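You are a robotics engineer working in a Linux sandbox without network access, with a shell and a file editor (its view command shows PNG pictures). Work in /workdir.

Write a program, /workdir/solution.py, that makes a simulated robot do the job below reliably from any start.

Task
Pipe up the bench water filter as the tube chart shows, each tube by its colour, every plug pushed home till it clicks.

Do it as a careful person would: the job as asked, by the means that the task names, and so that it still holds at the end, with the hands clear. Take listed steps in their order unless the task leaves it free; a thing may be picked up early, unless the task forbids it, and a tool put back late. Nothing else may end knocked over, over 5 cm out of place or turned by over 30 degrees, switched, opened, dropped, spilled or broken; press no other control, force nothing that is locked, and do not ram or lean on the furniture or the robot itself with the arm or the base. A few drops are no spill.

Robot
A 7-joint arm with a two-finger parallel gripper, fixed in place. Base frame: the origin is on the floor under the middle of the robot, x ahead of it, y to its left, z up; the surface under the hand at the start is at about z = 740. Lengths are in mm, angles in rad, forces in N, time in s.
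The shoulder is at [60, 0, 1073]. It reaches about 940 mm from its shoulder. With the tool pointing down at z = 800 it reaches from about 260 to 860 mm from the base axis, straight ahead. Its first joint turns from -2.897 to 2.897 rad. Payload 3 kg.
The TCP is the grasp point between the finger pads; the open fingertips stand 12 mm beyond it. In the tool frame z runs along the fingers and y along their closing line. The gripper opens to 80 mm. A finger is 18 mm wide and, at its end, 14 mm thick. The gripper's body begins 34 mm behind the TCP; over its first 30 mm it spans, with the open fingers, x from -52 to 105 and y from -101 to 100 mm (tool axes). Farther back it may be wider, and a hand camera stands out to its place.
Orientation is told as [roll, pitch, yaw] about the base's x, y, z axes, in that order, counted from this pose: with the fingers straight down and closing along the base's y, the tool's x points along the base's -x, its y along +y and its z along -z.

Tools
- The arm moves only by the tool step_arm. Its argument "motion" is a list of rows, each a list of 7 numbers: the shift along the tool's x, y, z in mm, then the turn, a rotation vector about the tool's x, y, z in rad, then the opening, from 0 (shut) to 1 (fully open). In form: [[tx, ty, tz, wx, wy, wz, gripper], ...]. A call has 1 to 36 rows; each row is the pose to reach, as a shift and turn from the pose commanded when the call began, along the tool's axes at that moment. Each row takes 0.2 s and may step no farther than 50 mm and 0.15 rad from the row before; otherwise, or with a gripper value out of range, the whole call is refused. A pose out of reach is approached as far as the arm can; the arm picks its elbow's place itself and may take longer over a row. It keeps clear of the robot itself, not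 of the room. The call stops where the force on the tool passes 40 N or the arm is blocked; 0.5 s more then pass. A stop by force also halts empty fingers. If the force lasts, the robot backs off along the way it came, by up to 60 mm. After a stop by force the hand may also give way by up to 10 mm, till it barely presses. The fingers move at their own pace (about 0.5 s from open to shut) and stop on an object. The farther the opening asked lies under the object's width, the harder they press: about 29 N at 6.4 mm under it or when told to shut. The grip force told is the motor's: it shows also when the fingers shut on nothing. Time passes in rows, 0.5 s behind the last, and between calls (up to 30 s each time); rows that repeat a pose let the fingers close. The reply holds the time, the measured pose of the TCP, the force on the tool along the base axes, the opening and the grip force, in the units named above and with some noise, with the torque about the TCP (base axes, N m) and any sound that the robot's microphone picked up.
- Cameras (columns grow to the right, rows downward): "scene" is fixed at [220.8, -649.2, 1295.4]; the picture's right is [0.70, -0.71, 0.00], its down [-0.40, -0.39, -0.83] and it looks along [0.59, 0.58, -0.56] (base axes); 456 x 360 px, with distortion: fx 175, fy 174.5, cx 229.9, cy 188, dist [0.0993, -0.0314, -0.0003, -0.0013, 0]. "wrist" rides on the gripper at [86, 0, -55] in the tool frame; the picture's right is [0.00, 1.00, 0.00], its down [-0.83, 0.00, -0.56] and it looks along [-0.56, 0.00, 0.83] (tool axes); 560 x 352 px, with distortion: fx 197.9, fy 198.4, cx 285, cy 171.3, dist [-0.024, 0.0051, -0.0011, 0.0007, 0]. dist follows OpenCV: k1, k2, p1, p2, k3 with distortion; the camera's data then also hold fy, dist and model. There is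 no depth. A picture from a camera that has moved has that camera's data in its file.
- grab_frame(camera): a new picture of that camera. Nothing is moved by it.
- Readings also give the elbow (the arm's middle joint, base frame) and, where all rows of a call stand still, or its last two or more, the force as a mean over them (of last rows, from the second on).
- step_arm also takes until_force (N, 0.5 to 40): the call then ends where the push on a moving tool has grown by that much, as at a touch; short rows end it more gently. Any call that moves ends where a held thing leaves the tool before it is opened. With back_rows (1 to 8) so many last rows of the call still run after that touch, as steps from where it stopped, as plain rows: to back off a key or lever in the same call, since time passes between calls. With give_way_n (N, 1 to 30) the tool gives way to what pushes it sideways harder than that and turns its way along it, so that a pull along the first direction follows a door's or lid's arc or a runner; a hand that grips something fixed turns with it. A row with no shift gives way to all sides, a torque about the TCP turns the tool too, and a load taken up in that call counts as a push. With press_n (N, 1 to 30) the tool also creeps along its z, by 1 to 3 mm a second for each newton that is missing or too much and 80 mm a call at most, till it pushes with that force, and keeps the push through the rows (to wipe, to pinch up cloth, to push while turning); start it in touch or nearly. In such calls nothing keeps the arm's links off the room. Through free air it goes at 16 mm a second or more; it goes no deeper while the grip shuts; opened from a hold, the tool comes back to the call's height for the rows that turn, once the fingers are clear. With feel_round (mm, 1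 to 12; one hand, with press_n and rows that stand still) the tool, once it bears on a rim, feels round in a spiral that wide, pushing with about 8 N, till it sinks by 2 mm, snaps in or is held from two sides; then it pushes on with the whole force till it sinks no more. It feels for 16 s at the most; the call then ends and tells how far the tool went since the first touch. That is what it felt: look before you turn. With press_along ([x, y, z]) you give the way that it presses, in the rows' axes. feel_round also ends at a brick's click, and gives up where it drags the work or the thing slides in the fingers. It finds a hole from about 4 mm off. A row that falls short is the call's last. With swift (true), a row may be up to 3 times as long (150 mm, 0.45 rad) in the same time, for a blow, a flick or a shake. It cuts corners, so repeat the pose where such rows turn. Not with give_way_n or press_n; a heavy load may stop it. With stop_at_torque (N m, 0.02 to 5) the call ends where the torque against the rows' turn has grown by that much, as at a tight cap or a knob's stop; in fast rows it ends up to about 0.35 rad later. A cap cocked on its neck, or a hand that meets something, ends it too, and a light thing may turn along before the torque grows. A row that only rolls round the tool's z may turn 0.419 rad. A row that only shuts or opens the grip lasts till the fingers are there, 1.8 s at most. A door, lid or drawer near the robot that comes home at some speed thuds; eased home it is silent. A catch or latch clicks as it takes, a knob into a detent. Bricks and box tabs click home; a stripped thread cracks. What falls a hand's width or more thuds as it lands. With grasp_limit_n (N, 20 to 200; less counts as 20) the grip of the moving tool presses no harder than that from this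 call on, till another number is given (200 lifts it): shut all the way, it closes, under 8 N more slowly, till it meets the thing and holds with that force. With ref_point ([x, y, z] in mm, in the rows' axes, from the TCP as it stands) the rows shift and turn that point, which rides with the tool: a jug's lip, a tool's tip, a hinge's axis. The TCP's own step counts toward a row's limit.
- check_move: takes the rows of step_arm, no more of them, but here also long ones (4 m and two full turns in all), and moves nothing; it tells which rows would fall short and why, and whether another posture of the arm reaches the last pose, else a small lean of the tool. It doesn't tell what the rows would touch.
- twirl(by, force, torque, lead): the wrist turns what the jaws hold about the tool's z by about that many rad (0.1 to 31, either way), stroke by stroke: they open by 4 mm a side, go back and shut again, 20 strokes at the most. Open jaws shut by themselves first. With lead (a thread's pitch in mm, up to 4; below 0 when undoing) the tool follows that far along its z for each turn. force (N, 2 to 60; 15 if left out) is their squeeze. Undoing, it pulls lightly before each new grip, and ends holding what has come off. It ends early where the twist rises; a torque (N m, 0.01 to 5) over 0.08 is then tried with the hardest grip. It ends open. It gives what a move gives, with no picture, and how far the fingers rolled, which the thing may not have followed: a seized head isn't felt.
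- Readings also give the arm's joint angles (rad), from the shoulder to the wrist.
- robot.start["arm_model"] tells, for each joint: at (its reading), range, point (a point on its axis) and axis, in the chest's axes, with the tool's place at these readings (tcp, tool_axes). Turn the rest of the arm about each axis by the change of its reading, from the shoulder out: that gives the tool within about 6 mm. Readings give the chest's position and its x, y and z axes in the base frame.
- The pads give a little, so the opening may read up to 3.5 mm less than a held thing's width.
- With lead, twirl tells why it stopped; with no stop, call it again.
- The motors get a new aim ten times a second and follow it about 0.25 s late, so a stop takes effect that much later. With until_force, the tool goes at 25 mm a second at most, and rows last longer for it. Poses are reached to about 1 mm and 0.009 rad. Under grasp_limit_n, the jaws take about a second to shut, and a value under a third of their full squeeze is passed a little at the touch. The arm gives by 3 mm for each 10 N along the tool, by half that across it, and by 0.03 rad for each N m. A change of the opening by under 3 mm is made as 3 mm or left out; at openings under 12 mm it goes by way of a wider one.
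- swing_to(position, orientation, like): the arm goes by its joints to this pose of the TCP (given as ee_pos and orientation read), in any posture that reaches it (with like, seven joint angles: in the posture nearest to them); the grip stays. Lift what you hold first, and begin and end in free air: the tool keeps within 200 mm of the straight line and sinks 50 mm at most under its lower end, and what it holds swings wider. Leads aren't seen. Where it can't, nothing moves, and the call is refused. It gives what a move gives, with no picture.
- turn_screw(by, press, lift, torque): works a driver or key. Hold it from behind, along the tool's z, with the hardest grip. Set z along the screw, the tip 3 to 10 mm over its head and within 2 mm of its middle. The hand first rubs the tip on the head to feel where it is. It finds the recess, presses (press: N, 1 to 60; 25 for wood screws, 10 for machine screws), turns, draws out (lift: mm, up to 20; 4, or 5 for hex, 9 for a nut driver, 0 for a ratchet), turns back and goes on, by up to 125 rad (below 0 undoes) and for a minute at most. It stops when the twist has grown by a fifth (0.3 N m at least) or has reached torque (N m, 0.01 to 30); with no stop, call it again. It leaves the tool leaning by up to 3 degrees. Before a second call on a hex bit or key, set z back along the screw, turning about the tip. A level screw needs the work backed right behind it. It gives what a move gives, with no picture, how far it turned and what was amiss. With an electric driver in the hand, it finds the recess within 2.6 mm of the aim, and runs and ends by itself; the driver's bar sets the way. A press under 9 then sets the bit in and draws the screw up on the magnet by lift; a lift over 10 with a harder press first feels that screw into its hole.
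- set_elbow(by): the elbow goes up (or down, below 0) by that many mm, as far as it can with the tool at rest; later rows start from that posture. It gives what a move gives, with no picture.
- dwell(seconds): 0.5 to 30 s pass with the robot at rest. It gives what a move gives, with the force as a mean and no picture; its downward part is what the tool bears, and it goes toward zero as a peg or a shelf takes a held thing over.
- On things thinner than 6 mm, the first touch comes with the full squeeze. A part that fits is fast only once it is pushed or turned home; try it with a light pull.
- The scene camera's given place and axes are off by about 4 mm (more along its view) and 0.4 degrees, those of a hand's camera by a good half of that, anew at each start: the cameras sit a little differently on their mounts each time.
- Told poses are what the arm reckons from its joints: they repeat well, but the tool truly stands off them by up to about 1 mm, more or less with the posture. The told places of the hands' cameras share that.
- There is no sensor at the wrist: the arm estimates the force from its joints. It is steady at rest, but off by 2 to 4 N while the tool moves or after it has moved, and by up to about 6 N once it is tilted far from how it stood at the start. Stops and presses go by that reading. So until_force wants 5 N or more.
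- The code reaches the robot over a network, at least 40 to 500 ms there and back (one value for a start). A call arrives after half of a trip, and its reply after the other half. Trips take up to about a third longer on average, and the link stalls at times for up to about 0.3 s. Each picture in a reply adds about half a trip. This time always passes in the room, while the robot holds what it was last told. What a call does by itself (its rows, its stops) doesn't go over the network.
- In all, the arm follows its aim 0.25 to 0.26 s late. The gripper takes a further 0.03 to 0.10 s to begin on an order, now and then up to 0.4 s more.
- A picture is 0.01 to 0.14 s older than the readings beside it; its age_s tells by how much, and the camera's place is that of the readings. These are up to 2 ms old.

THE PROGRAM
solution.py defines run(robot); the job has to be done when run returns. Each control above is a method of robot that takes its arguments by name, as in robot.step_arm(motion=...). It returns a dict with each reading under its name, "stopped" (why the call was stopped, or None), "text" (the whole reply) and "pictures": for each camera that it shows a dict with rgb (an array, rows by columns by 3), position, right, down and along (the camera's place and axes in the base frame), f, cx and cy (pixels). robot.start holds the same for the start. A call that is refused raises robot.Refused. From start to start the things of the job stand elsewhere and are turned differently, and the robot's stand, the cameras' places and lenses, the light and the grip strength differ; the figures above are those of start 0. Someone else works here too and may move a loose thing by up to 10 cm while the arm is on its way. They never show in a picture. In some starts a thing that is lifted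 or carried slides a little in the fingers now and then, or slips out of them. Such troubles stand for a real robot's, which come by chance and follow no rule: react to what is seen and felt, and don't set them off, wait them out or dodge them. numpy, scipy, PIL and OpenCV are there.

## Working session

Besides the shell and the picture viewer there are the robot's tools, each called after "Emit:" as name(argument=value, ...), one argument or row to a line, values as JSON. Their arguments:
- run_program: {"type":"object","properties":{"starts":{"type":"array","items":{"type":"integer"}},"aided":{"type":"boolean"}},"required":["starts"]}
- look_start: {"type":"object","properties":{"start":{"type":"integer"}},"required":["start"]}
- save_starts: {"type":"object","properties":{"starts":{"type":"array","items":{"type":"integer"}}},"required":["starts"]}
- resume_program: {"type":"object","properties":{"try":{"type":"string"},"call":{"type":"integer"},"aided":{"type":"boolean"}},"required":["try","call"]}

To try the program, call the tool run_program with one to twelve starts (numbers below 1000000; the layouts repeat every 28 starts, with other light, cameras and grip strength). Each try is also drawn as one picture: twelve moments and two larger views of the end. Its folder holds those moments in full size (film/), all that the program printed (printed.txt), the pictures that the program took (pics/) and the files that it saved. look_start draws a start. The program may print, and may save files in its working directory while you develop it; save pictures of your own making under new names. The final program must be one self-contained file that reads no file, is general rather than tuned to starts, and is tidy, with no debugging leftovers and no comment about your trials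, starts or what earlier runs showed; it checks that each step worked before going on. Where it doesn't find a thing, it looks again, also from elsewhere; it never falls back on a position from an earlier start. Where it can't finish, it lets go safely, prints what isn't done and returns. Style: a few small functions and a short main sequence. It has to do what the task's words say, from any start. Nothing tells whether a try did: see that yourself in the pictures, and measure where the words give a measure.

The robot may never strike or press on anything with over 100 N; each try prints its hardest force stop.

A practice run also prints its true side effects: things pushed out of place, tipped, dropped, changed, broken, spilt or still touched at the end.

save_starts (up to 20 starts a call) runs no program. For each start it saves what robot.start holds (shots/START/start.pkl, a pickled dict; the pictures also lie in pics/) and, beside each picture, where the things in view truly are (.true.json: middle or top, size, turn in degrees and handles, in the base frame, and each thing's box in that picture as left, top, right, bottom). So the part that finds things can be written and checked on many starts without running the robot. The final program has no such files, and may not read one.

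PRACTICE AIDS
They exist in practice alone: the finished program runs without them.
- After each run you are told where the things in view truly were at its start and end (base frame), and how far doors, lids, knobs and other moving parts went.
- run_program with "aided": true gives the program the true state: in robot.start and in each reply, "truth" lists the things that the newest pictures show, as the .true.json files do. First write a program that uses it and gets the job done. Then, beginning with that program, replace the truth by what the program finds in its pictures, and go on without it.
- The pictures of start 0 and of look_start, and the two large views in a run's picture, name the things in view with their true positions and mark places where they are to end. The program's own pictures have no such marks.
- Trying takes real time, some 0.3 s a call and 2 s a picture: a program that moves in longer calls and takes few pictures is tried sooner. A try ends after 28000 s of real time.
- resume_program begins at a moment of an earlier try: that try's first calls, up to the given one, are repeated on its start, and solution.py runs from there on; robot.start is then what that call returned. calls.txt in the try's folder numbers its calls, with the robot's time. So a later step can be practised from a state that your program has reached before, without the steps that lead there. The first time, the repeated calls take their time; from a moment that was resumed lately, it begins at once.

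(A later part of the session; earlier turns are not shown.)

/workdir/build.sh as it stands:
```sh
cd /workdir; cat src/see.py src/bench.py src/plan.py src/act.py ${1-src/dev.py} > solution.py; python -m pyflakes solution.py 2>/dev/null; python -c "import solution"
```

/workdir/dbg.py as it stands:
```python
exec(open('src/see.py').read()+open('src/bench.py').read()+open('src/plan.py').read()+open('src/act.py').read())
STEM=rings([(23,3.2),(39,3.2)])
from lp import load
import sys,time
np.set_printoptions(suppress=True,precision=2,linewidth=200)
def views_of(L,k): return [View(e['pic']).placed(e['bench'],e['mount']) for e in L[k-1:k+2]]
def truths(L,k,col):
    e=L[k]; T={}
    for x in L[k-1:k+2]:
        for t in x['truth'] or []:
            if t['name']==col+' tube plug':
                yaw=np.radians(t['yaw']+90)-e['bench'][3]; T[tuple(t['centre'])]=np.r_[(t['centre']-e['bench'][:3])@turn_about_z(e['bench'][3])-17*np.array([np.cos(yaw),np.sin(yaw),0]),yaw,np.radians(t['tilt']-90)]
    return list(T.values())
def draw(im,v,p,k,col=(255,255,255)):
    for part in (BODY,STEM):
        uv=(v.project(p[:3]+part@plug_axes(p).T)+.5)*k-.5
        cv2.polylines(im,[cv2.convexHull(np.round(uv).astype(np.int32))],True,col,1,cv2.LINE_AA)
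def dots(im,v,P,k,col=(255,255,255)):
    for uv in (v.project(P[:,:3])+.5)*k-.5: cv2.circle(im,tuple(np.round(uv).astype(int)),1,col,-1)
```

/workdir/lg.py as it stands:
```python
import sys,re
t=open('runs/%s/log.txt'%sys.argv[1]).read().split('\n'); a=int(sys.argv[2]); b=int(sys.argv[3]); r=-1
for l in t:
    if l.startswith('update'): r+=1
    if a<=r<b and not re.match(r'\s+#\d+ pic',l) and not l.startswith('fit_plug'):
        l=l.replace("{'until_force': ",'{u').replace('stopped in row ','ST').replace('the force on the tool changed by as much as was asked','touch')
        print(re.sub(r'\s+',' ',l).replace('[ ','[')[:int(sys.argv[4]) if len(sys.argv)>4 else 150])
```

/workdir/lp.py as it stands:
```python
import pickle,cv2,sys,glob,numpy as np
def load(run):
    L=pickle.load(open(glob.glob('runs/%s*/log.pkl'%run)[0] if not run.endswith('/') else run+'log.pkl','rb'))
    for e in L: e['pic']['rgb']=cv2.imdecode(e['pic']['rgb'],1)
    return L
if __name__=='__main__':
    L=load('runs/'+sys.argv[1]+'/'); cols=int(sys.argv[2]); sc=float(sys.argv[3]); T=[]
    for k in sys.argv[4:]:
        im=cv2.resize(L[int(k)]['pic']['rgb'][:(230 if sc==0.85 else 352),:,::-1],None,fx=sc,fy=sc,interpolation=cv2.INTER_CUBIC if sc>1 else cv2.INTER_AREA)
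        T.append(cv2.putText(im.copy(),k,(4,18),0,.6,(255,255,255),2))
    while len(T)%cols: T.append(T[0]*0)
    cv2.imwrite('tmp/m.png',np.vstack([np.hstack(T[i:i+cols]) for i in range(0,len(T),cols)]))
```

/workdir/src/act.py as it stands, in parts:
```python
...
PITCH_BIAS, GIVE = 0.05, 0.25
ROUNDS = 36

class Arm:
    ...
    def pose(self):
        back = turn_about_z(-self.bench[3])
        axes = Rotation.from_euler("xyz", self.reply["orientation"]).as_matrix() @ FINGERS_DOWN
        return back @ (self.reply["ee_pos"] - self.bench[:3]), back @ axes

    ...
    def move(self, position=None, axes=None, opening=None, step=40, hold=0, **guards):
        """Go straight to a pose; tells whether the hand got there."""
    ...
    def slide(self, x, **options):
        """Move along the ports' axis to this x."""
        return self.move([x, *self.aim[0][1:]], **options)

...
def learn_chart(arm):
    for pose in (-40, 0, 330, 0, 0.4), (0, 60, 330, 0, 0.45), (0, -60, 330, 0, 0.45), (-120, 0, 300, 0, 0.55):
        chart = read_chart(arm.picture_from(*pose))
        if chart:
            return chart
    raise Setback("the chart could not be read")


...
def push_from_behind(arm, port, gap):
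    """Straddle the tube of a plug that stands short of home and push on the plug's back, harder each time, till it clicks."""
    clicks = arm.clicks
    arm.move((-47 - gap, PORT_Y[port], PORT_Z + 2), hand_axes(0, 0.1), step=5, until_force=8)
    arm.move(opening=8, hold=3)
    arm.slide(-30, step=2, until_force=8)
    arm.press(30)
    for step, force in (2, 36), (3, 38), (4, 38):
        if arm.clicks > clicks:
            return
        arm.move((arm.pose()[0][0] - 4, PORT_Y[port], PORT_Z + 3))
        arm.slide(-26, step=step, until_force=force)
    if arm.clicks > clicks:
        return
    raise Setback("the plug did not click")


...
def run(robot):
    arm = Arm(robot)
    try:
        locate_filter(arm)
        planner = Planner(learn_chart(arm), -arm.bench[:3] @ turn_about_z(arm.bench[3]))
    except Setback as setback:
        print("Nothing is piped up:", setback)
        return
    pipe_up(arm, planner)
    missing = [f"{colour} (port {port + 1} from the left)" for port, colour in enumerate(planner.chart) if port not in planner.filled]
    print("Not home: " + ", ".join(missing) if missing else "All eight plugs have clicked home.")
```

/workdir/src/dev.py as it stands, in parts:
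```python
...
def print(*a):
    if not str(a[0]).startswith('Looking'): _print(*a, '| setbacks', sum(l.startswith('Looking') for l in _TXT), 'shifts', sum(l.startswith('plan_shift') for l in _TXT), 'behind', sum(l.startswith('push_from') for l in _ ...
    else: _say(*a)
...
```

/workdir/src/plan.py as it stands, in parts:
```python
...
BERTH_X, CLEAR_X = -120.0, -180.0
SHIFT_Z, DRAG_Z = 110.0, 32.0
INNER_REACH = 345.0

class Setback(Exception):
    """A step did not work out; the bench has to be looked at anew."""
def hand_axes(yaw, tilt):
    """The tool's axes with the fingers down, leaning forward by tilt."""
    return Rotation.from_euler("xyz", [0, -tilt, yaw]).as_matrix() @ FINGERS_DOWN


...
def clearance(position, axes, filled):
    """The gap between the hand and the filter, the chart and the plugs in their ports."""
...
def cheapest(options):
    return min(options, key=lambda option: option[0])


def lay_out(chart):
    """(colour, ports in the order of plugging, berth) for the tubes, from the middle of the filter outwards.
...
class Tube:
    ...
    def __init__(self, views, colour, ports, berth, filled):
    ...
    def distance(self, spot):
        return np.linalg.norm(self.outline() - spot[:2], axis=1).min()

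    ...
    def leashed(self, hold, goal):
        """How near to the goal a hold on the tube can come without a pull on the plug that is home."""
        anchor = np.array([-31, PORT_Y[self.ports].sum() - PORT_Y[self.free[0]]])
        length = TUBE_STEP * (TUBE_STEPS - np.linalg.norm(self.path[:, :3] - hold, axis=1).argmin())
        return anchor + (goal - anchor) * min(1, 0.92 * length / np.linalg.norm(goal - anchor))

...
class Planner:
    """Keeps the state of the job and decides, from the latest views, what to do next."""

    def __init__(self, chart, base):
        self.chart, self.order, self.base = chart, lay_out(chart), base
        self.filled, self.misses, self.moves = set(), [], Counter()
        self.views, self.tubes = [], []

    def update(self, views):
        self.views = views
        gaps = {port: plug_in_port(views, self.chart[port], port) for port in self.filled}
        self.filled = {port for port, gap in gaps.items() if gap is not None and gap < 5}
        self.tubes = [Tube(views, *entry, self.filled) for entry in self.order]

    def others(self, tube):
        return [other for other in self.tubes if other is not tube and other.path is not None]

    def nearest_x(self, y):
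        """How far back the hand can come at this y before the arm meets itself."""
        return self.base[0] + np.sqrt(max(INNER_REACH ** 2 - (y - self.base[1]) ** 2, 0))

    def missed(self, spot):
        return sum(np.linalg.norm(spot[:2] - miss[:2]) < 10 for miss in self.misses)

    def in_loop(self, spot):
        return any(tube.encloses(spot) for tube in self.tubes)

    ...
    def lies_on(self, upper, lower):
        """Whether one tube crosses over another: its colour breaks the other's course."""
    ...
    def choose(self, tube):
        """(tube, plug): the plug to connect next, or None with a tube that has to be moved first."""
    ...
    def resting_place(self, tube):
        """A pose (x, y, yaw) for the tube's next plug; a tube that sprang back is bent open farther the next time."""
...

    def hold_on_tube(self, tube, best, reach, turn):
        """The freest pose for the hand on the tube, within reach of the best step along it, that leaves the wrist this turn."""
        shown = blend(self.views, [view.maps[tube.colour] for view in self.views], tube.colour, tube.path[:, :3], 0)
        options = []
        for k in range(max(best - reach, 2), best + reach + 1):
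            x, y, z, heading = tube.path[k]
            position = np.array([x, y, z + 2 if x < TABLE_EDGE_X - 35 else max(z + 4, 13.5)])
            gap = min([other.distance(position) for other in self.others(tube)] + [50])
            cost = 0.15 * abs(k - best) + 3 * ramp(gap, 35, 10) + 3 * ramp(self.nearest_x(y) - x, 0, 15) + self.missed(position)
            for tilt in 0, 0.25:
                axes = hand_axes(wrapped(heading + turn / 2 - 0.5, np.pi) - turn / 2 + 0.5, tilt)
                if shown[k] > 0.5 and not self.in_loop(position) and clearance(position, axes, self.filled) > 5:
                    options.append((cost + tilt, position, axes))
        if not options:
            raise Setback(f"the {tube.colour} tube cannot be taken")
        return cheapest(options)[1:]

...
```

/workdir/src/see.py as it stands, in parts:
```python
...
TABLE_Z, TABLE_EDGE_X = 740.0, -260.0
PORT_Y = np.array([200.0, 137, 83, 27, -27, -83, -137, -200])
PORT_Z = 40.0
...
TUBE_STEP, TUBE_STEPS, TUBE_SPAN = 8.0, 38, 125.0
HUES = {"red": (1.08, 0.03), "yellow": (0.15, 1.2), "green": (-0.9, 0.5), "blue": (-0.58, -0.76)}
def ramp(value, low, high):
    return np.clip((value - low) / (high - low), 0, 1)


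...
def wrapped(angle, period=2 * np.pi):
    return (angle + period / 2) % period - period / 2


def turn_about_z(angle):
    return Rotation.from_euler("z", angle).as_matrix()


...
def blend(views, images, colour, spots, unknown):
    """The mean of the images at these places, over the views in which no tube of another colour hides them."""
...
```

View /workdir/tmp/m.png

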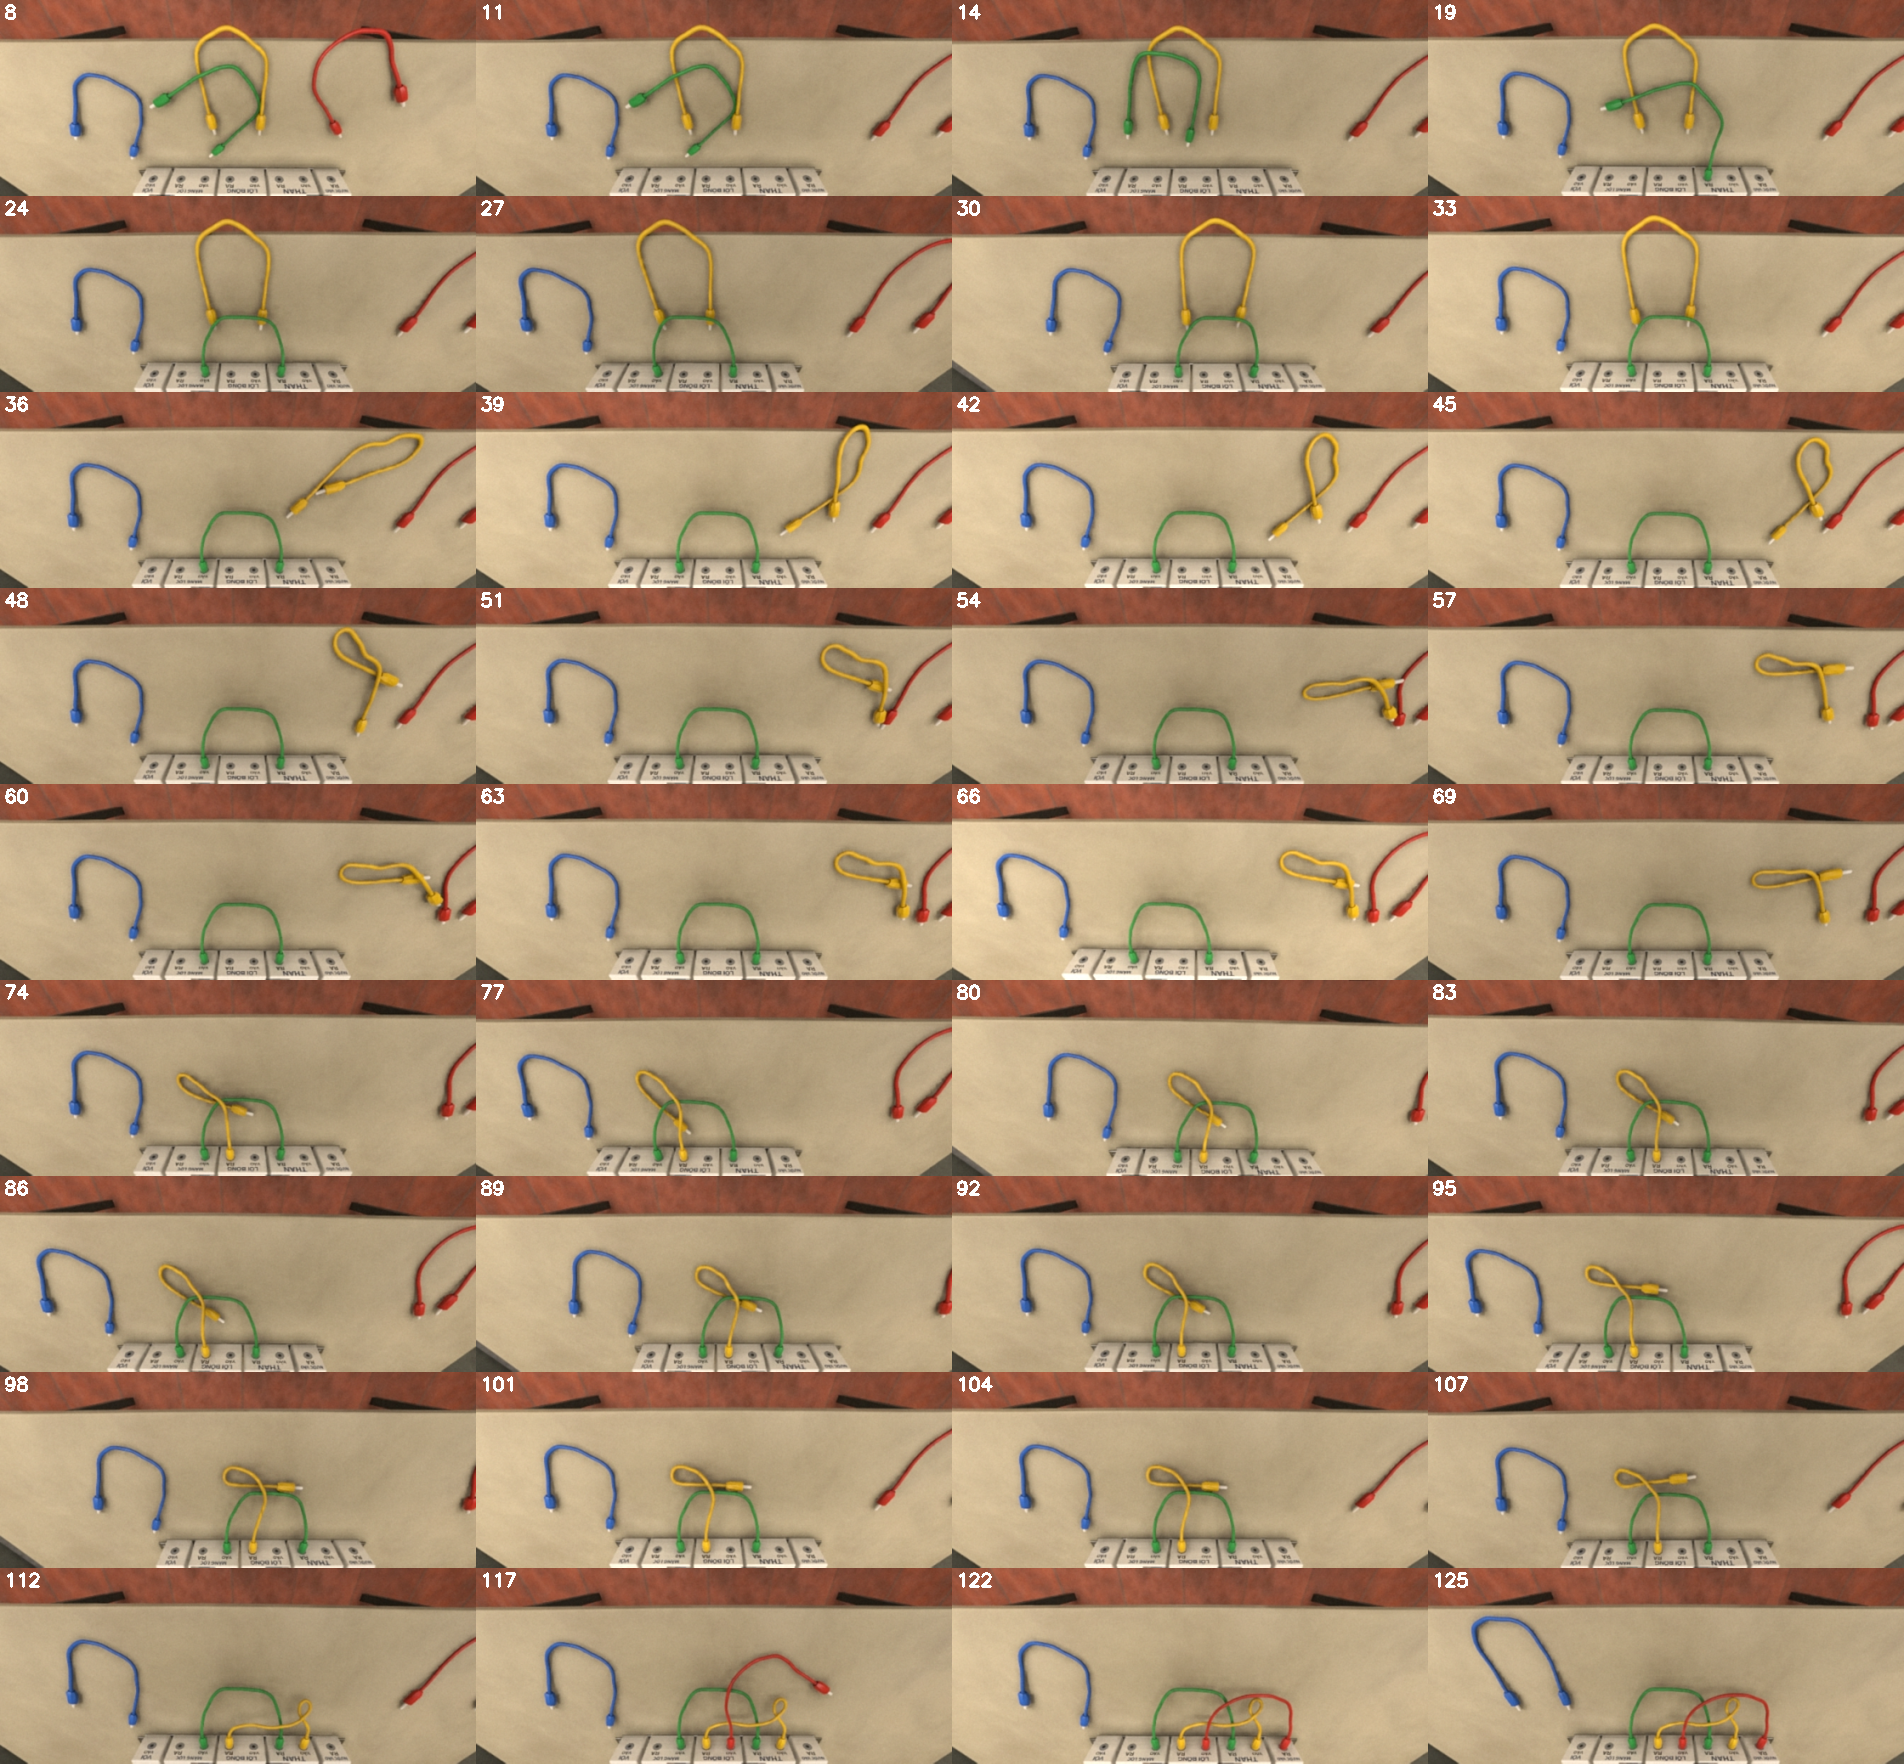

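```bash
cd /workdir && python lg.py 032_start25 4 9 135 | grep -v swing | cut -c1-150; grep -B9 -A2 -i thud runs/032_start25/log.txt | cut -c1-190 | sed 's/  */ /g'; grep -h REFUSED runs/032_start11/log.txt; grep -B2 -A2 REFUSED runs/032_start11/log.txt | cut -c1-200
```

```text
update filled [2, 5] pic 24 y (-140,-59,8,0.1 B) (-140,36,8,-0.0 B) | r (-123,322,9,-0.1) (-133,447,9,0.0) | b (-66,-230,9,-0.6) (-121,
choose yellow(None)
plan_shift ([-273.5 -21.6 13.5], [-235.09 205.5 110. ], 1.712, 1.630)
 #112 t240 to [-273.5 -21.6 48.5] at [-272.5 -21.9 71.1] F [-0.7 -1.1 2. ] w 26.4 0.0 NOT nt 4 at its end (1 is at the shoulder); short
SETBACK in shift the place is out of reach
Looking again: the place is out of reach
 #114 t244 to [-273.5 -21.9 115. ] at [-273.6 -21.8 114.5] F [-0.6 -0.6 0.1] w 30.4 0.1 {u8} 
update filled [2, 5] pic 27 y (-140,-59,8,0.1 B) (-140,36,8,-0.0 B) | r (-123,322,9,-0.1) (-133,447,9,0.1) | b (-66,-230,9,-0.6) (-121,
choose yellow(None)
plan_shift ([-269.72 -36.93 13.5 ], [-232.94 189.98 110. ], 2.065, 1.985)
 #124 t268 to [-269.7 -36.9 17.5] at [-269.7 -37. 18. ] F [-0.4 -1.3 -0.9] w 26.4 0.1 {u6} 
 #125 t269 to [-269.7 -36.9 13.5] at [-269.7 -37.1 13.7] F [-0.6 -1.1 0. ] w 26.4 0.0 {u6} 
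 #126 t271 to [-269.7 -36.9 13.5] at [-269.7 -37.1 13.7] F [-0.6 -1.1 0. ] w 5.2 31.0 
 #127 t273 to [-269.7 -36.9 110. ] at [-270. -36.9 48.4] F [-0.8 0.6 -0.7] w 5.2 31.1 {u10} NOT 3: the arm would meet the robot's body;
 #128 t275 to [-270. -36.9 17. ] at [-269.2 -36.4 17.1] F [0.6 0.8 -1.8] w 5.2 31.0 {u6} 
SETBACK in shift the tube slipped out or is caught
Looking again: the tube slipped out or is caught
 #130 t278 to [-270.2 -36.9 115. ] at [-269.5 -36.7 47. ] F [-0.1 -0.6 -1.8] w 30.2 0.1 {u8} NOT 4: the arm would meet the robot's body
 #131 t281 to [-271.7 -45.7 70. ] at [-271.6 -45.7 70.3] F [-0.6 0.1 -0.5] w 55.2 0.1 {u8} 
 #132 t284 to [-271.7 -45.7 115. ] at [-271.6 -45.5 115.4] F [0.5 -0.4 0. ] w 55.2 0.1 {u8} 
update filled [2, 5] pic 30 y (-141,-64,8,0.1 B) (-148,38,8,-0.1 B) | r (-123,321,9,-0.1) (-132,448,8,0.1) | b (-65,-230,8,-0.6) (-121,
choose yellow(None)
plan_shift ([-275.25 -31.88 13.5 ], [-238.3 222.65 110. ], 2.070, 1.975)
 #141 t306 to [-275.3 -31.9 48.5] at [-276.3 -32.3 69.8] F [0.8 -0.5 0.2] w 26.2 0.1 NOT nt 4 at its end (1 is at the shoulder); short 
SETBACK in shift the place is out of reach
Looking again: the place is out of reach
 #143 t309 to [-277.3 -32.3 115. ] at [-277.4 -31.6 114.5] F [0.1 -0.9 -0.7] w 30.2 0.0 {u8} 
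update filled [2, 5] pic 33 y (-141,-64,8,0.1 B) (-147,38,8,-0.1 B) | r (-122,322,9,-0.1) (-133,447,9,0.1) | b (-65,-230,8,-0.6) (-121,
choose yellow(None)
plan_shift ([-267.58 -45.39 13.5 ], [-235.49 207.95 110. ], -0.940, -1.029)
 #153 t331 to [-267.6 -45.4 17.5] at [-266.7 -46.4 16.7] F [-0.3 -1.7 0.4] w 26.2 0.0 {u6} 
 #154 t333 to [-267.6 -45.4 13.5] at [-266.7 -46. 12.8] F [-0.4 -1.5 0.7] w 26.2 0.1 {u6} 
 #155 t334 to [-267.6 -45.4 13.5] at [-266.7 -46. 12.8] F [-0.1 -1.6 0.8] w 5.0 31.2 
 #156 t339 to [-267.6 -45.4 110. ] at [-267.3 -45.4 108.9] F [-0.1 -1. -0.1] w 5.0 30.7 {u10} 
 #157 t341 to [-241.2 -45.4 110. ] at [-241.3 -45.7 108.9] F [-1.1 -0.6 0.6] w 5.0 31.0 {u10} 
 #158 t345 to [-241.2 39.1 110. ] at [-241.8 38.8 109.2] F [0.4 -0.8 -0.6] w 5.0 30.4 {u10} 
 #159 t349 to [-231.7 123.5 110. ] at [-232.2 123.3 109.2] F [0.1 -0.6 0.1] w 5.0 30.9 {u10} 
 #160 t353 to [-235.5 207.9 110. ] at [-236. 208.2 109.6] F [0.3 -1.7 0. ] w 5.0 31.3 {u10} 
 #161 t358 to [-235.5 207.9 17. ] at [-236.1 207.5 18.2] F [-0.8 -1.7 3.4] w 5.0 31.3 {u6} ST10: touch; t 
shift ok
 #163 t364 to [-237.1 207.5 115. ] at [-236.4 207.6 114.1] F [0.2 -0.4 0.2] w 30.0 0.0 {u8} 
update filled [2, 5] pic 36 y (-151,110,8,-0.6) | r (-122,322,9,-0.1) (-133,447,10,0.1) | b (-65,-230,8,-0.6) (-121,-325,9,-0.6)
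choose yellow(None)
plan_shift ([-216.79 249.8 13.5 ], [-232.23 183.21 110. ], -1.086, 0.214)
 #172 t382 to [-216.8 249.8 17.5] at [-216.2 249.6 17.4] F [-0.2 -0.9 0.5] w 26.0 0.0 {u6} 
 #173 t384 to [-216.8 249.8 13.5] at [-215.7 249.8 13.7] F [-0.4 -1.2 1.1] w 26.0 0.0 {u6} 
 #174 t386 to [-216.8 249.8 13.5] at [-215.7 249.6 12.9] F [-0.6 -1.3 1. ] w 5.2 30.9 
 #175 t390 to [-216.8 249.8 110. ] at [-216.5 249.3 109.2] F [-1.7 -1.3 -0.4] w 5.0 31.0 {u10} 
 #176 t392 to [-245.3 249.8 110. ] at [-244.3 249.7 109.6] F [1.1 -1. -0.1] w 5.0 31.0 {u10} 
 #177 t394 to [-239.4 227.6 110. ] at [-238.3 227.4 109.5] F [0.5 1.6 -0.4] w 5.0 30.8 {u10} 
 #178 t395 to [-235.1 205.4 110. ] at [-234.5 205.3 109.2] F [-0.1 0.1 0.6] w 5.0 30.8 {u10} 
 #179 t397 to [-232.2 183.2 110. ] at [-231.7 183.4 109.6] F [-0.5 0.8 0.3] w 5.0 31.4 {u10} 
 #180 t402 to [-232.2 183.2 17. ] at [-231.4 182.8 16.9] F [0.7 0.1 1. ] w 5.0 31.4 {u6} 
shift ok
 #182 t408 to [-232.4 183.2 115. ] at [-231.8 182.8 114.4] F [-0.3 -0.1 -0.8] w 30.0 0.0 {u8} 
 #411 t909 to [-136.2 -91.1 13.5] at [-134.3 -91.7 14.3] F [ 0.1 0.1 -0.1] w 5.0 31.3 
 #412 t911 to [-136.2 -91.1 32. ] at [-134.4 -91.7 32.7] F [ 0.1 -0.7 -1. ] w 5.0 31.8 {'until_force': 10} 
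 #413 t912 to [-136.2 -91.1 32. ] at [-134.5 -91.6 32.4] F [ 0.1 -0.6 -1. ] w 5.0 30.9 {'until_force': 10} 
 #414 t914 to [-149.3 -36. 32. ] at [-147.6 -36.9 32.2] F [-2.8 -2.3 -0.8] w 5.0 31.0 {'until_force': 10} 
 #415 t918 to [-162.5 19.2 32. ] at [-156.7 12.2 33.5] F [ 4.5 -2.8 0. ] w 5.0 30.8 {'until_force': 10} stopped in row 4: touch 
 #416 t919 to [-156.7 12.2 17. ] at [-156.3 11.8 17.5] F [ 7.4 -3.9 2.3] w 5.0 31.6 {'until_force': 6} 
SETBACK in shift the tube slipped out or is caught
Looking again: the tube slipped out or is caught
 #418 t926 to [-157.3 12.2 115. ] at [-159.5 12.3 112.8] F [ 2.5 -1.5 -2.1] w 29.6 0.1 {'until_force': 8} 
 #419 t930 to [-130. 300. 260.] at [-133. 300.6 259.6] F [ 0.4 -1.6 0.3] w 30.0 0.0 thud 
 swing 2.3s [ 0.4 -0.2 0.8 2.4 0.3 1. 0.2] [ 1.2 -0.2 -0. 2.4 0.1 1. 0.4] [ 0. -0. 0.] 
 #421 pic 76
REFUSED swing_to it found no way there; nothing moved
  #4 pic 1
fit_bench ([581.21 230.   740.05   0.79], [-0.   -0.18  0.11 -0.    0.    0.  ], 8)
REFUSED swing_to it found no way there; nothing moved
  #6 pic 2
  #8 pic 3
```

```bash
cd /workdir && cat >> t17.py <<'E'
print()
R=[r for r in rows if abs(r[7])>100 and r[2]>70]
def lead(r):
    d=r[10]; side={'r':1,'y':1,'g':-1,'b':-1}[r[1]]
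    return (d[0]-d[1])/2*side*np.sign(r[7])
for r in sorted(R,key=lead): print('%-12s %s lead %3.0f dy %4.0f dx %4.0f z%3.0f turn %4.1f span %3.0f->%3.0f'%(r[0],r[1],lead(r),r[7],r[6],r[8],r[9],r[2],r[3]),r[11])
E
sed -i 's/^for r in rows\[:14\].*//' t17.py; python t17.py 021 022 031 032
```

```text
90 span pct [ 58.  97. 102. 119. 135. 161. 212.]

022_start16  y lead -25 dy  277 dx  -54 z110 turn -0.8 span 101-> 99 [ 0.  -0.1]
031_start25  y lead -24 dy  223 dx    2 z110 turn -0.1 span  95-> 82 [ 0.1 -0.1]
032_start25  r lead -14 dy  245 dx   -6 z110 turn -0.7 span 110->125 [-0.1  0. ]
031_start25  r lead -13 dy  245 dx  -21 z110 turn -0.7 span 110->120 [-0.   0.1]
022_start19  r lead -10 dy  313 dx   26 z110 turn -0.5 span 111-> 58 [-0.4 -0.9]
032_start25  y lead  -9 dy  227 dx   37 z110 turn -0.1 span  95->102 [ 0.1 -0.1]
022_start18  y lead  -5 dy  193 dx   -1 z110 turn -0.5 span 127->102 [-0.5 -0.6]
032_start18  y lead  -5 dy  192 dx    2 z110 turn -0.5 span 127-> 94 [-0.4 -0.6]
022_start16  y lead  -4 dy  126 dx    6 z110 turn  0.0 span  99->143 [-0.3  0. ]
032_start25  y lead  -4 dy  255 dx   37 z110 turn -0.1 span 102->102 [ 0.1 -0.1]
032_start25  y lead  -3 dy  227 dx   38 z110 turn -0.1 span  95-> 95 [ 0.1 -0. ]
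031_start21  r lead  -3 dy  294 dx   25 z110 turn -0.3 span 119->138 [-0.3 -0. ]
031_start27  y lead  -3 dy  120 dx  -64 z110 turn -0.1 span 110->192 [-0.3  0.5]
032_start18  r lead  -3 dy  294 dx -112 z 32 turn -0.2 span 114->127 [-0.4 -0.2]
031_start24  y lead  -2 dy  122 dx  -23 z110 turn -0.0 span 110->187 [-0.3  0.4]
031_start23  y lead  -2 dy  117 dx  -40 z110 turn -0.0 span 110->186 [-0.2  0.5]
031_start27  g lead  -2 dy -141 dx  -10 z110 turn  0.5 span 106->124 [0.3 0.2]
031_start22  y lead  -2 dy  128 dx    2 z110 turn -0.3 span 154->180 [-0.3  0.3]
032_start27  y lead  -2 dy  144 dx -109 z 32 turn -0.1 span 107->168 [-0.4  0.1]
032_start1   y lead  -2 dy  255 dx -106 z 32 turn  0.1 span 131->165 [-0.3  0.2]
032_start27  g lead  -2 dy -140 dx    5 z110 turn  0.5 span 106->129 [0.3 0.1]
022_start17  y lead  -2 dy  220 dx  -10 z110 turn  0.0 span  88->212 [-1.2 -0.1]
022_start9   y lead  -2 dy  139 dx  -48 z110 turn -0.3 span 110->181 [-0.3  0.4]
031_start26  y lead  -2 dy  239 dx  -21 z110 turn -0.0 span 100->200 [-0.3  0.6]
031_start26  r lead  -2 dy  217 dx    6 z110 turn  0.3 span 110->134 [-0.2  0. ]
022_start15  y lead  -2 dy  134 dx   -7 z110 turn -0.2 span 111->184 [-0.4  0.3]
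031_start27  r lead  -2 dy  155 dx   12 z110 turn  0.0 span 110->136 [-0.3 -0. ]
022_start15  b lead  -2 dy -191 dx   33 z110 turn  0.5 span 114->120 [0.5 0.4]
032_start1   r lead  -2 dy  319 dx   45 z110 turn -0.5 span 110->132 [-0.1  0.1]
032_start27  r lead  -2 dy  155 dx   27 z110 turn  0.0 span 110->133 [-0.3 -0.1]
031_start20  g lead  -2 dy -132 dx   11 z110 turn  0.1 span  86->135 [ 0.2 -0. ]
022_start16  r lead  -1 dy  162 dx   22 z110 turn -0.1 span 110->137 [-0.4 -0.1]
031_start21  y lead  -1 dy  135 dx  -79 z110 turn -0.1 span 112->190 [-0.2  0.5]
022_start14  r lead  -1 dy  323 dx   28 z110 turn -0.6 span 110->136 [-0.3 -0. ]
022_start9   r lead  -1 dy  214 dx  -22 z110 turn  0.1 span  92->134 [-0.3 -0. ]
031_start23  r lead  -1 dy  152 dx  -63 z110 turn -0.2 span 110->135 [-0.3 -0. ]
022_start10  r lead  -1 dy  207 dx  -38 z110 turn  0.3 span  84->129 [-0.2 -0.1]
032_start11  y lead   1 dy  211 dx  -41 z 32 turn  0.3 span 112->159 [-0.3  0.1]
022_start12  y lead   1 dy  239 dx  -17 z110 turn -0.1 span  93->164 [-0.3  0.2]
022_start12  b lead   3 dy  117 dx -113 z110 turn -0.5 span 111->111 [-0.1 -0.1]
022_start18  r lead  11 dy  257 dx  -63 z110 turn -0.1 span 110->158 [-0.3  0.3]
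032_start13  g lead  16 dy  151 dx    0 z110 turn -1.0 span  76->118 [-0.  -0.1]
022_start13  g lead  16 dy  151 dx  -14 z110 turn -1.0 span  76->113 [0. 0.]
031_start25  y lead  17 dy  121 dx    9 z110 turn -0.0 span  82->111 [-0.1 -0.1]
031_start20  y lead  21 dy  194 dx    6 z110 turn  0.3 span  73->132 [-0.6 -0.3]
```

```bash
cd /workdir && python - <<'E'
import pickle,glob,numpy as np
np.set_printoptions(suppress=True,precision=2,linewidth=200)
s=pickle.load(open(glob.glob('shots/25/start.pkl')[0],'rb'))
m=s['arm_model']
print(type(m), m.keys() if isinstance(m,dict) else '')
for k,v in (m.items() if isinstance(m,dict) else enumerate(m)):
    if isinstance(v,list) and isinstance(v[0],dict):
        for j in v: print(j)
    else: print(k,v)
print(s['chest position'], s['elbow'])
E
grep -h " NOT " runs/02[12]*/log.txt runs/03[12]*/log.txt | sed -E 's/ +/ /g; s/F \[[^]]*\] w [0-9.]+ [0-9.]+//' | cut -c1-190 | head -30
```

```text
<class 'dict'> dict_keys(['at', 'range', 'point', 'axis', 'slides', 'tcp', 'tool_axes'])
at [0.83462, -0.16162, 0.00105, 2.28533, 0.00052, 1.01823, 0.83601]
range [[-2.86234, 2.86234], [-1.72788, 1.72788], [-2.86234, 2.86234], [0.10472, 3.03687], [-2.86234, 2.86234], [-0.57596, 3.12414], [-3.64774, 2.07694]]
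point [[60.0, 0.0, 0.0], [60.0, 0.0, 0.0], [25.9, -37.7, 311.9], [80.5, 22.7, 325.2], [328.7, 297.3, 193.7], [328.7, 297.3, 193.7], [387.7, 362.5, 86.6]]
axis [[0.0, 0.0, 1.0], [-0.7411, 0.6714, 0.0], [-0.108, -0.1192, 0.987], [-0.7418, 0.6706, -0.0002], [0.5707, 0.6312, -0.5252], [-0.7416, 0.6708, 0.0003], [-0.0005, -0.0001, -1.0]]
slides [False, False, False, False, False, False, False]
tcp [387.6, 362.5, -13.4]
tool_axes [[-1.0, 0.0006, 0.0005], [0.0006, 1.0, -0.0001], [-0.0005, -0.0001, -1.0]]
[-0.0, 0.2, 1073.0] [80.0, 22.9, 1398.0]
 #114 t249 to [-130. 250. 260.] at [-291.2 231.5 128. ]  NOT 6, 7 at its end (1 is at the shoulder); short by 10.0 mm [-0.5 0.4 1.7 2.8 2.3 -0.6 -3.6]
 #6 t12 to [-170. 170. 150.] at [-172.8 153.2 152. ]  NOT 6: the arm would meet the robot's body; short by 17.0 mm [-0.1 -0.5 1.5 2.9 0.7 0.2 0.6]
 #66 t146 to [-264.2 56.9 110. ] at [-255.1 56.9 110.5]  {'until_force': 10} NOT 3: the arm would meet the robot's body; short by 9.0 mm a[ 1.6 -0.4 -1.1 3. -0.9 0.5 -1.4]
 #67 t148 to [-255.1 56.9 14. ] at [-254.9 57.2 91.1]  {'until_force': 6} NOT 3: the arm would meet the robot's body; short by 10.0 mm [ 1.7 -0.3 -1.2 3. -0.9 0.3 -1.4]
 #77 t172 to [-277. 45.1 115. ] at [-262.2 20.3 130.4]  NOT 7: the arm would meet the robot's body; short by 16.0 mm [ 1.5 -0.6 -1.1 3. -1. 0.7 -1.4]
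 #85 t192 to [-268.4 30.9 115. ] at [-261.4 12.6 123.1]  NOT 9: the arm would meet the robot's body; short by 20.0 mm [ 1.4 -0.5 -1.1 3. -1. 0.6 -1.6]
 #93 t212 to [-282.4 60.1 115. ] at [-262.3 18.3 135. ]  NOT 5: the arm would meet the robot's body; short by 26.0 mm [ 1.4 -0.6 -1.1 3. -1. 0.7 -1.1]
 #6 t11 to [-170. 170. 150.] at [-176.6 118.6 157.3]  NOT 5: the arm would meet the robot's body; short by 25.0 mm [ 0. -0.5 1.5 2.9 0.8 0.2 0.4]
 #100 t210 to [-130. 250. 260.] at [-133.9 249. 259.7]  NOT [ 1.6 -0.1 -0.6 2.4 -0.1 1. 0.3]
 #118 t241 to [-25.1 -83. 47. ] at [-29.1 -82.9 46.5]  {'until_force': 8} NOT [ 0.2 0.6 0.2 2.1 0.2 0.2 -0.6]
 #286 t589 to [-130. 250. 260.] at [-132.9 248.9 262.8]  NOT [ 0.3 -0.1 0.6 2.4 0.1 1. 0.1]
 #41 t92 to [-130. -250. 260.] at [-127. -250.9 256.2]  NOT [ 0.6 0.3 -0.3 1.9 0.1 1.1 -0.6]
 #62 t139 to [-130. -250. 260.] at [-126.3 -250.4 256.9]  NOT [ 0.6 0.4 -0.6 1.8 0.1 1.1 -0.8]
 #122 t295 to [-130. 250. 260.] at [-132.8 250.4 256.7]  NOT [ 0.7 -0.1 0.3 2.4 0.1 1. 0.2]
 #190 t433 to [-130. -250. 260.] at [-133.5 -252.1 260. ]  NOT [ 0.7 0.5 -0.7 1.7 0.3 1.2 -0.9]
 #232 t533 to [-16.9 201.4 46.5] at [-14.5 198.6 48.6]  NOT [ 1.1 0.6 -0.2 2.1 0.4 0.2 -0.2]
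 #3 t5 to [-190. 0. 170.] at [-241.4 -56.7 258.4]  NOT 5: the arm would meet the robot's body; short by 3.0 mm a[ 1.2 -1.2 -1. 3. -1.2 1. 0.7]
 #6 t11 to [-170. 170. 150.] at [-172.8 143.5 152.9]  NOT 6: the arm would meet the robot's body; short by 27.0 mm [-0. -0.5 1.5 2.9 0.8 0.2 0.5]
 #128 t268 to [-130. -250. 260.] at [-25.7 -36.7 120.1]  NOT 6, 7 at its end (1 is at the shoulder); short by 24.0 mm [ 1.1 0.6 -0.7 2. -2.2 -0.6 2.1]
 #221 t482 to [-130. -200. 260.] at [-124.2 -200.4 259.4]  NOT [ 0.9 0.2 -0.7 2.1 0.1 1. -0.7]
 #294 t621 to [-130. -300. 260.] at [-125.9 -299.8 259. ]  NOT [ 0.7 0.4 -0.7 1.8 0.2 1.1 -0.8]
 #304 t641 to [-129. 94.7 14. ] at [-125.5 93.7 15.9]  {'until_force': 6} NOT [ 0.6 0.5 0.1 2.5 -0.2 0.2 0.6]
 #199 t445 to [-14.9 197.9 46.5] at [-13. 199.9 49.5]  NOT [ 0.8 0.6 -0.5 2.2 0.8 0.2 -0.3]
 #94 t182 to [-18.5 82.2 46.8] at [-15.1 83.3 49.6]  NOT [ 0.2 0.5 -0.1 2.3 0.1 0.1 -0. ]
 #162 t337 to [-130. -250. 260.] at [-133.6 -251.4 261.4]  NOT [-0.3 0.4 0.7 1.7 -0.3 1.2 -0.3]
 #6 t11 to [-170. 170. 150.] at [-170.2 161.2 151.2]  NOT 6: the arm would meet the robot's body; short by 9.0 mm a[-0.1 -0.5 1.5 2.9 0.8 0.2 0.5]
 #126 t280 to [-300.4 172.9 115. ] at [-262.7 79.5 145.8]  NOT 0: the arm would meet the robot's body; short by 26.0 mm [ 1.5 -0.7 -1.1 3. -1. 0.8 -0.3]
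 #134 t295 to [-294.3 188.3 115. ] at [-260.4 112.2 142.7]  NOT 0: the arm would meet the robot's body; short by 14.0 mm [ 1.6 -0.7 -1.1 3. -1. 0.8 -0.1]
 #142 t311 to [-300.2 160.8 115. ] at [-264.9 64.5 146.1]  NOT 1: the arm would meet the robot's body; short by 28.0 mm [ 1.4 -0.8 -1.1 3. -1. 0.8 -0.5]
 #115 t255 to [-17.3 82.7 47.3] at [-14.4 83.1 50.4]  NOT [ 1. 0.6 -0.2 2.1 0.4 0.2 -0.2]
```

```bash
cd /workdir && python - <<'E'
p=open('src/plan.py').read()
p=p.replace("INNER_REACH = 345.0","SHOULDER, INNER_REACH = np.array([60.0, 0.0, 1073.0]), 320.0")
p=p.replace('''    def __init__(self, chart, base):
        self.chart, self.order, self.base = chart, lay_out(chart), base
''','''    def __init__(self, chart, bench):
        self.chart, self.order = chart, lay_out(chart)
        self.shoulder = (SHOULDER - bench[:3]) @ turn_about_z(bench[3])
''')
p=p.replace("return self.base[0] + np.sqrt(max(INNER_REACH ** 2 - (y - self.base[1]) ** 2, 0))","return self.shoulder[0] + np.sqrt(max(INNER_REACH ** 2 - (y - self.shoulder[1]) ** 2, 0))")
old=p[p.index("    def hold_on_tube"):]
new='''    def hold_on_tube(self, tube, costs, turn):
        """The freest pose for the hand on the tube, given a cost for each step along it, that leaves the wrist this turn."""
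        shown = blend(self.views, [view.maps[tube.colour] for view in self.views], tube.colour, tube.path[:, :3], 0)
        options = []
        for k, cost in costs.items():
            x, y, z, heading = tube.path[k]
            position = np.array([x, y, z + 2 if x < TABLE_EDGE_X - 35 else max(z + 4, 13.5)])
            gap = min([other.distance(position) for other in self.others(tube)] + [50])
            cost += 3 * ramp(gap, 35, 10) + 4 * ramp(self.nearest_x(y) - x, 0, 25) + self.missed(position)
            for tilt in 0, 0.25:
                axes = hand_axes(wrapped(heading + turn / 2 - 0.5, np.pi) - turn / 2 + 0.5, tilt)
                if shown[k] > 0.5 and not self.in_loop(position) and clearance(position, axes, self.filled) > 5:
                    options.append((cost + tilt, position, axes))
        if not options:
            raise Setback(f"the {tube.colour} tube cannot be taken")
        return cheapest(options)[1:]

    def plan_hold(self, tube, costs, end, heading, rest):
        """The hand's pose on the tube, and the place and turn that bring an end with this heading to its resting pose."""
        turn = np.clip(wrapped(rest[2] - heading), -1.3, 1.3)
        position, axes = self.hold_on_tube(tube, costs, turn)
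        return position, axes, rest[:2] + (turn_about_z(turn) @ (position - end) - 8 * turn_about_z(rest[2])[:, 0])[:2], turn

    def plan_shift(self, tube):
        """The hand's pose on a tube and its poses on the way to the tube's resting place.

        A loose tube is held at its bend or on the leg that leads, as a drag by the other leg would fold it up.
        """
        rest, path, middle = self.resting_place(tube), tube.path, TUBE_STEPS // 2
        if tube.whole:
            end = (path[0] + path[-1])[:3] / 2
            low = self.in_loop(end) or any(self.lies_on(other, tube) for other in self.others(tube) if not other.whole)
            rest += (CLEAR_X - BERTH_X) * low, tube.side * (TUBE_SPAN / 2 + 30 * low), 0
            lead = 1 if (rest[1] - end[1]) * (path[0, 3] - path[-1, 3]) > 0 else -1
            costs = {middle + lead * k: max(0.12 * (k - 1), 0.5 * (1 - k)) for k in range(-14, 15)}
            position, axes, goal, turn = self.plan_hold(tube, costs, end, np.arctan2(*(end - path[middle, :3])[1::-1]), rest)
            corner = goal[0], position[1]
        else:
            costs = {k: 0.15 * abs(k - 3) for k in range(2, middle + 1)}
            position, axes, goal, turn = self.plan_hold(tube, costs, path[0, :3], path[3, 3], rest)
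            low, corner, goal = True, position[:2], tube.leashed(position, goal)
        height = max(DRAG_Z, position[2]) if low else SHIFT_Z
        across = [((max(x, self.nearest_x(y)), y, height), turn_about_z(angle) @ axes)
                  for x, y, angle in np.linspace((*corner, 0), (*goal, turn), 4)]
        return position, axes, [((*position[:2], height), axes)] + across
'''
p=p.replace(old,new)
open('src/plan.py','w').write(p)
a=open('src/act.py').read()
a=a.replace("Planner(learn_chart(arm), -arm.bench[:3] @ turn_about_z(arm.bench[3]))","Planner(learn_chart(arm), arm.bench)")
a=a.replace("ROUNDS = 36","ROUNDS = 50")
a=a.replace('''    for step, force in (2, 36), (3, 38), (4, 38):
        if arm.clicks > clicks:
            return
        arm.move((arm.pose()[0][0] - 4, PORT_Y[port], PORT_Z + 3))
        arm.slide(-26, step=step, until_force=force)
    if arm.clicks > clicks:
        return
    raise Setback("the plug did not click")
''','''    for step, force in (2, 36), (3, 38), (4, 38):
        if arm.clicks == clicks:
            arm.move((arm.pose()[0][0] - 4, PORT_Y[port], PORT_Z + 3))
            arm.slide(-26, step=step, until_force=force)
    if arm.clicks == clicks:
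        raise Setback("the plug did not click")
''')
open('src/act.py','w').write(a)
E
sh build.sh; cat t15.py
```

```text
exec(open('dbg.py').read())
ch=[n for c in 'rygrygbb' for n in HUES if n[0]==c]; print(lay_out(ch))
for run,k,f in (('017_start0',8,[]),('017_start1',8,[]),('017_start2',8,[]),('017_start3',8,[]),('012_start2',16,[2]),('012_start2',28,[2,5]),('012_start2',64,[2,5,6,7,1,4]),('017_start1',119,[0,1,2,3,4,5,7])):
    L=load('runs/%s/'%run); P=Planner(ch); P.filled=set(f); t0=time.time()
    P.update(views_of(L,k)); t=next(t for t in P.tubes if t.free); t,plug=P.choose(t)
    print(k,P.filled,[(t.colour[0],[q[:2].round() for q in t.plugs],[o.colour[0] for o in P.others(t) if P.lies_on(o,t)]) for t in P.tubes if t.free],t.colour,plug)
    r=P.plan_shift(t); print('    shift',r[0],r[2:],round(time.time()-t0,1))
```

```bash
cd /workdir && cat > t15.py <<'E'
exec(open('dbg.py').read())
ch=[n for c in 'rygrygbb' for n in HUES if n[0]==c]
for run,k,f in (('032_start25',24,[2,5]),('022_start19',8,[]),('032_start18',8,[]),('022_start16',8,[]),('022_start19',42,[1,2,3,4,5]),('032_start25',36,[2,5]),('032_start25',42,[2,5])):
    L=load('runs/%s/'%run); P=Planner(ch,L[k]['bench']); P.filled=set(f); t0=time.time()
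    P.update(views_of(L,k)); t=next(t for t in P.tubes if t.free); t,plug=P.choose(t)
    r=P.plan_shift(t); print(run,k,t.colour,[q[:2].round() for q in t.plugs],'hold',r[0].round(),[p[0] for p in np.round([q[0] for q in r[2]])[:,None]][1::3])
E
python t15.py 2>&1 | sed 's/array//g'
```

```text
032_start25 24 yellow [([-140.,  -59.]), ([-140.,   36.])] hold [-220.   39.   14.] [([-192.,   39.,  110.]), ([-192.,  262.,  110.])]
022_start19 8 red [([-168.,   90.]), ([-221.,  187.])] hold [-268.  162.   14.] [([-176.,  162.,  110.]), ([-176.,  448.,  110.])]
032_start18 8 yellow [([-108.,   16.]), ([-164.,  130.])] hold [-222.   99.   14.] [([-179.,   99.,  110.]), ([-179.,  268.,  110.])]
022_start16 8 red [([-151.,  184.]), ([-157.,  294.])] hold [-283.  236.   14.] [([-246.,  236.,  110.]), ([-246.,  398.,  110.])]
022_start19 42 red [([-64., 102.])] hold [-167.  103.   14.] [([-167.,  103.,   32.]), ([-194.,  103.,   32.])]
032_start25 36 yellow [([-151.,  110.])] hold [-213.  243.   14.] [([-238.,  243.,  110.]), ([-230.,  210.,  110.])]
032_start25 42 yellow [([-99., 178.])] hold [-231.  212.   14.] [([-229.,  212.,  110.]), ([-229.,  210.,  110.])]
```

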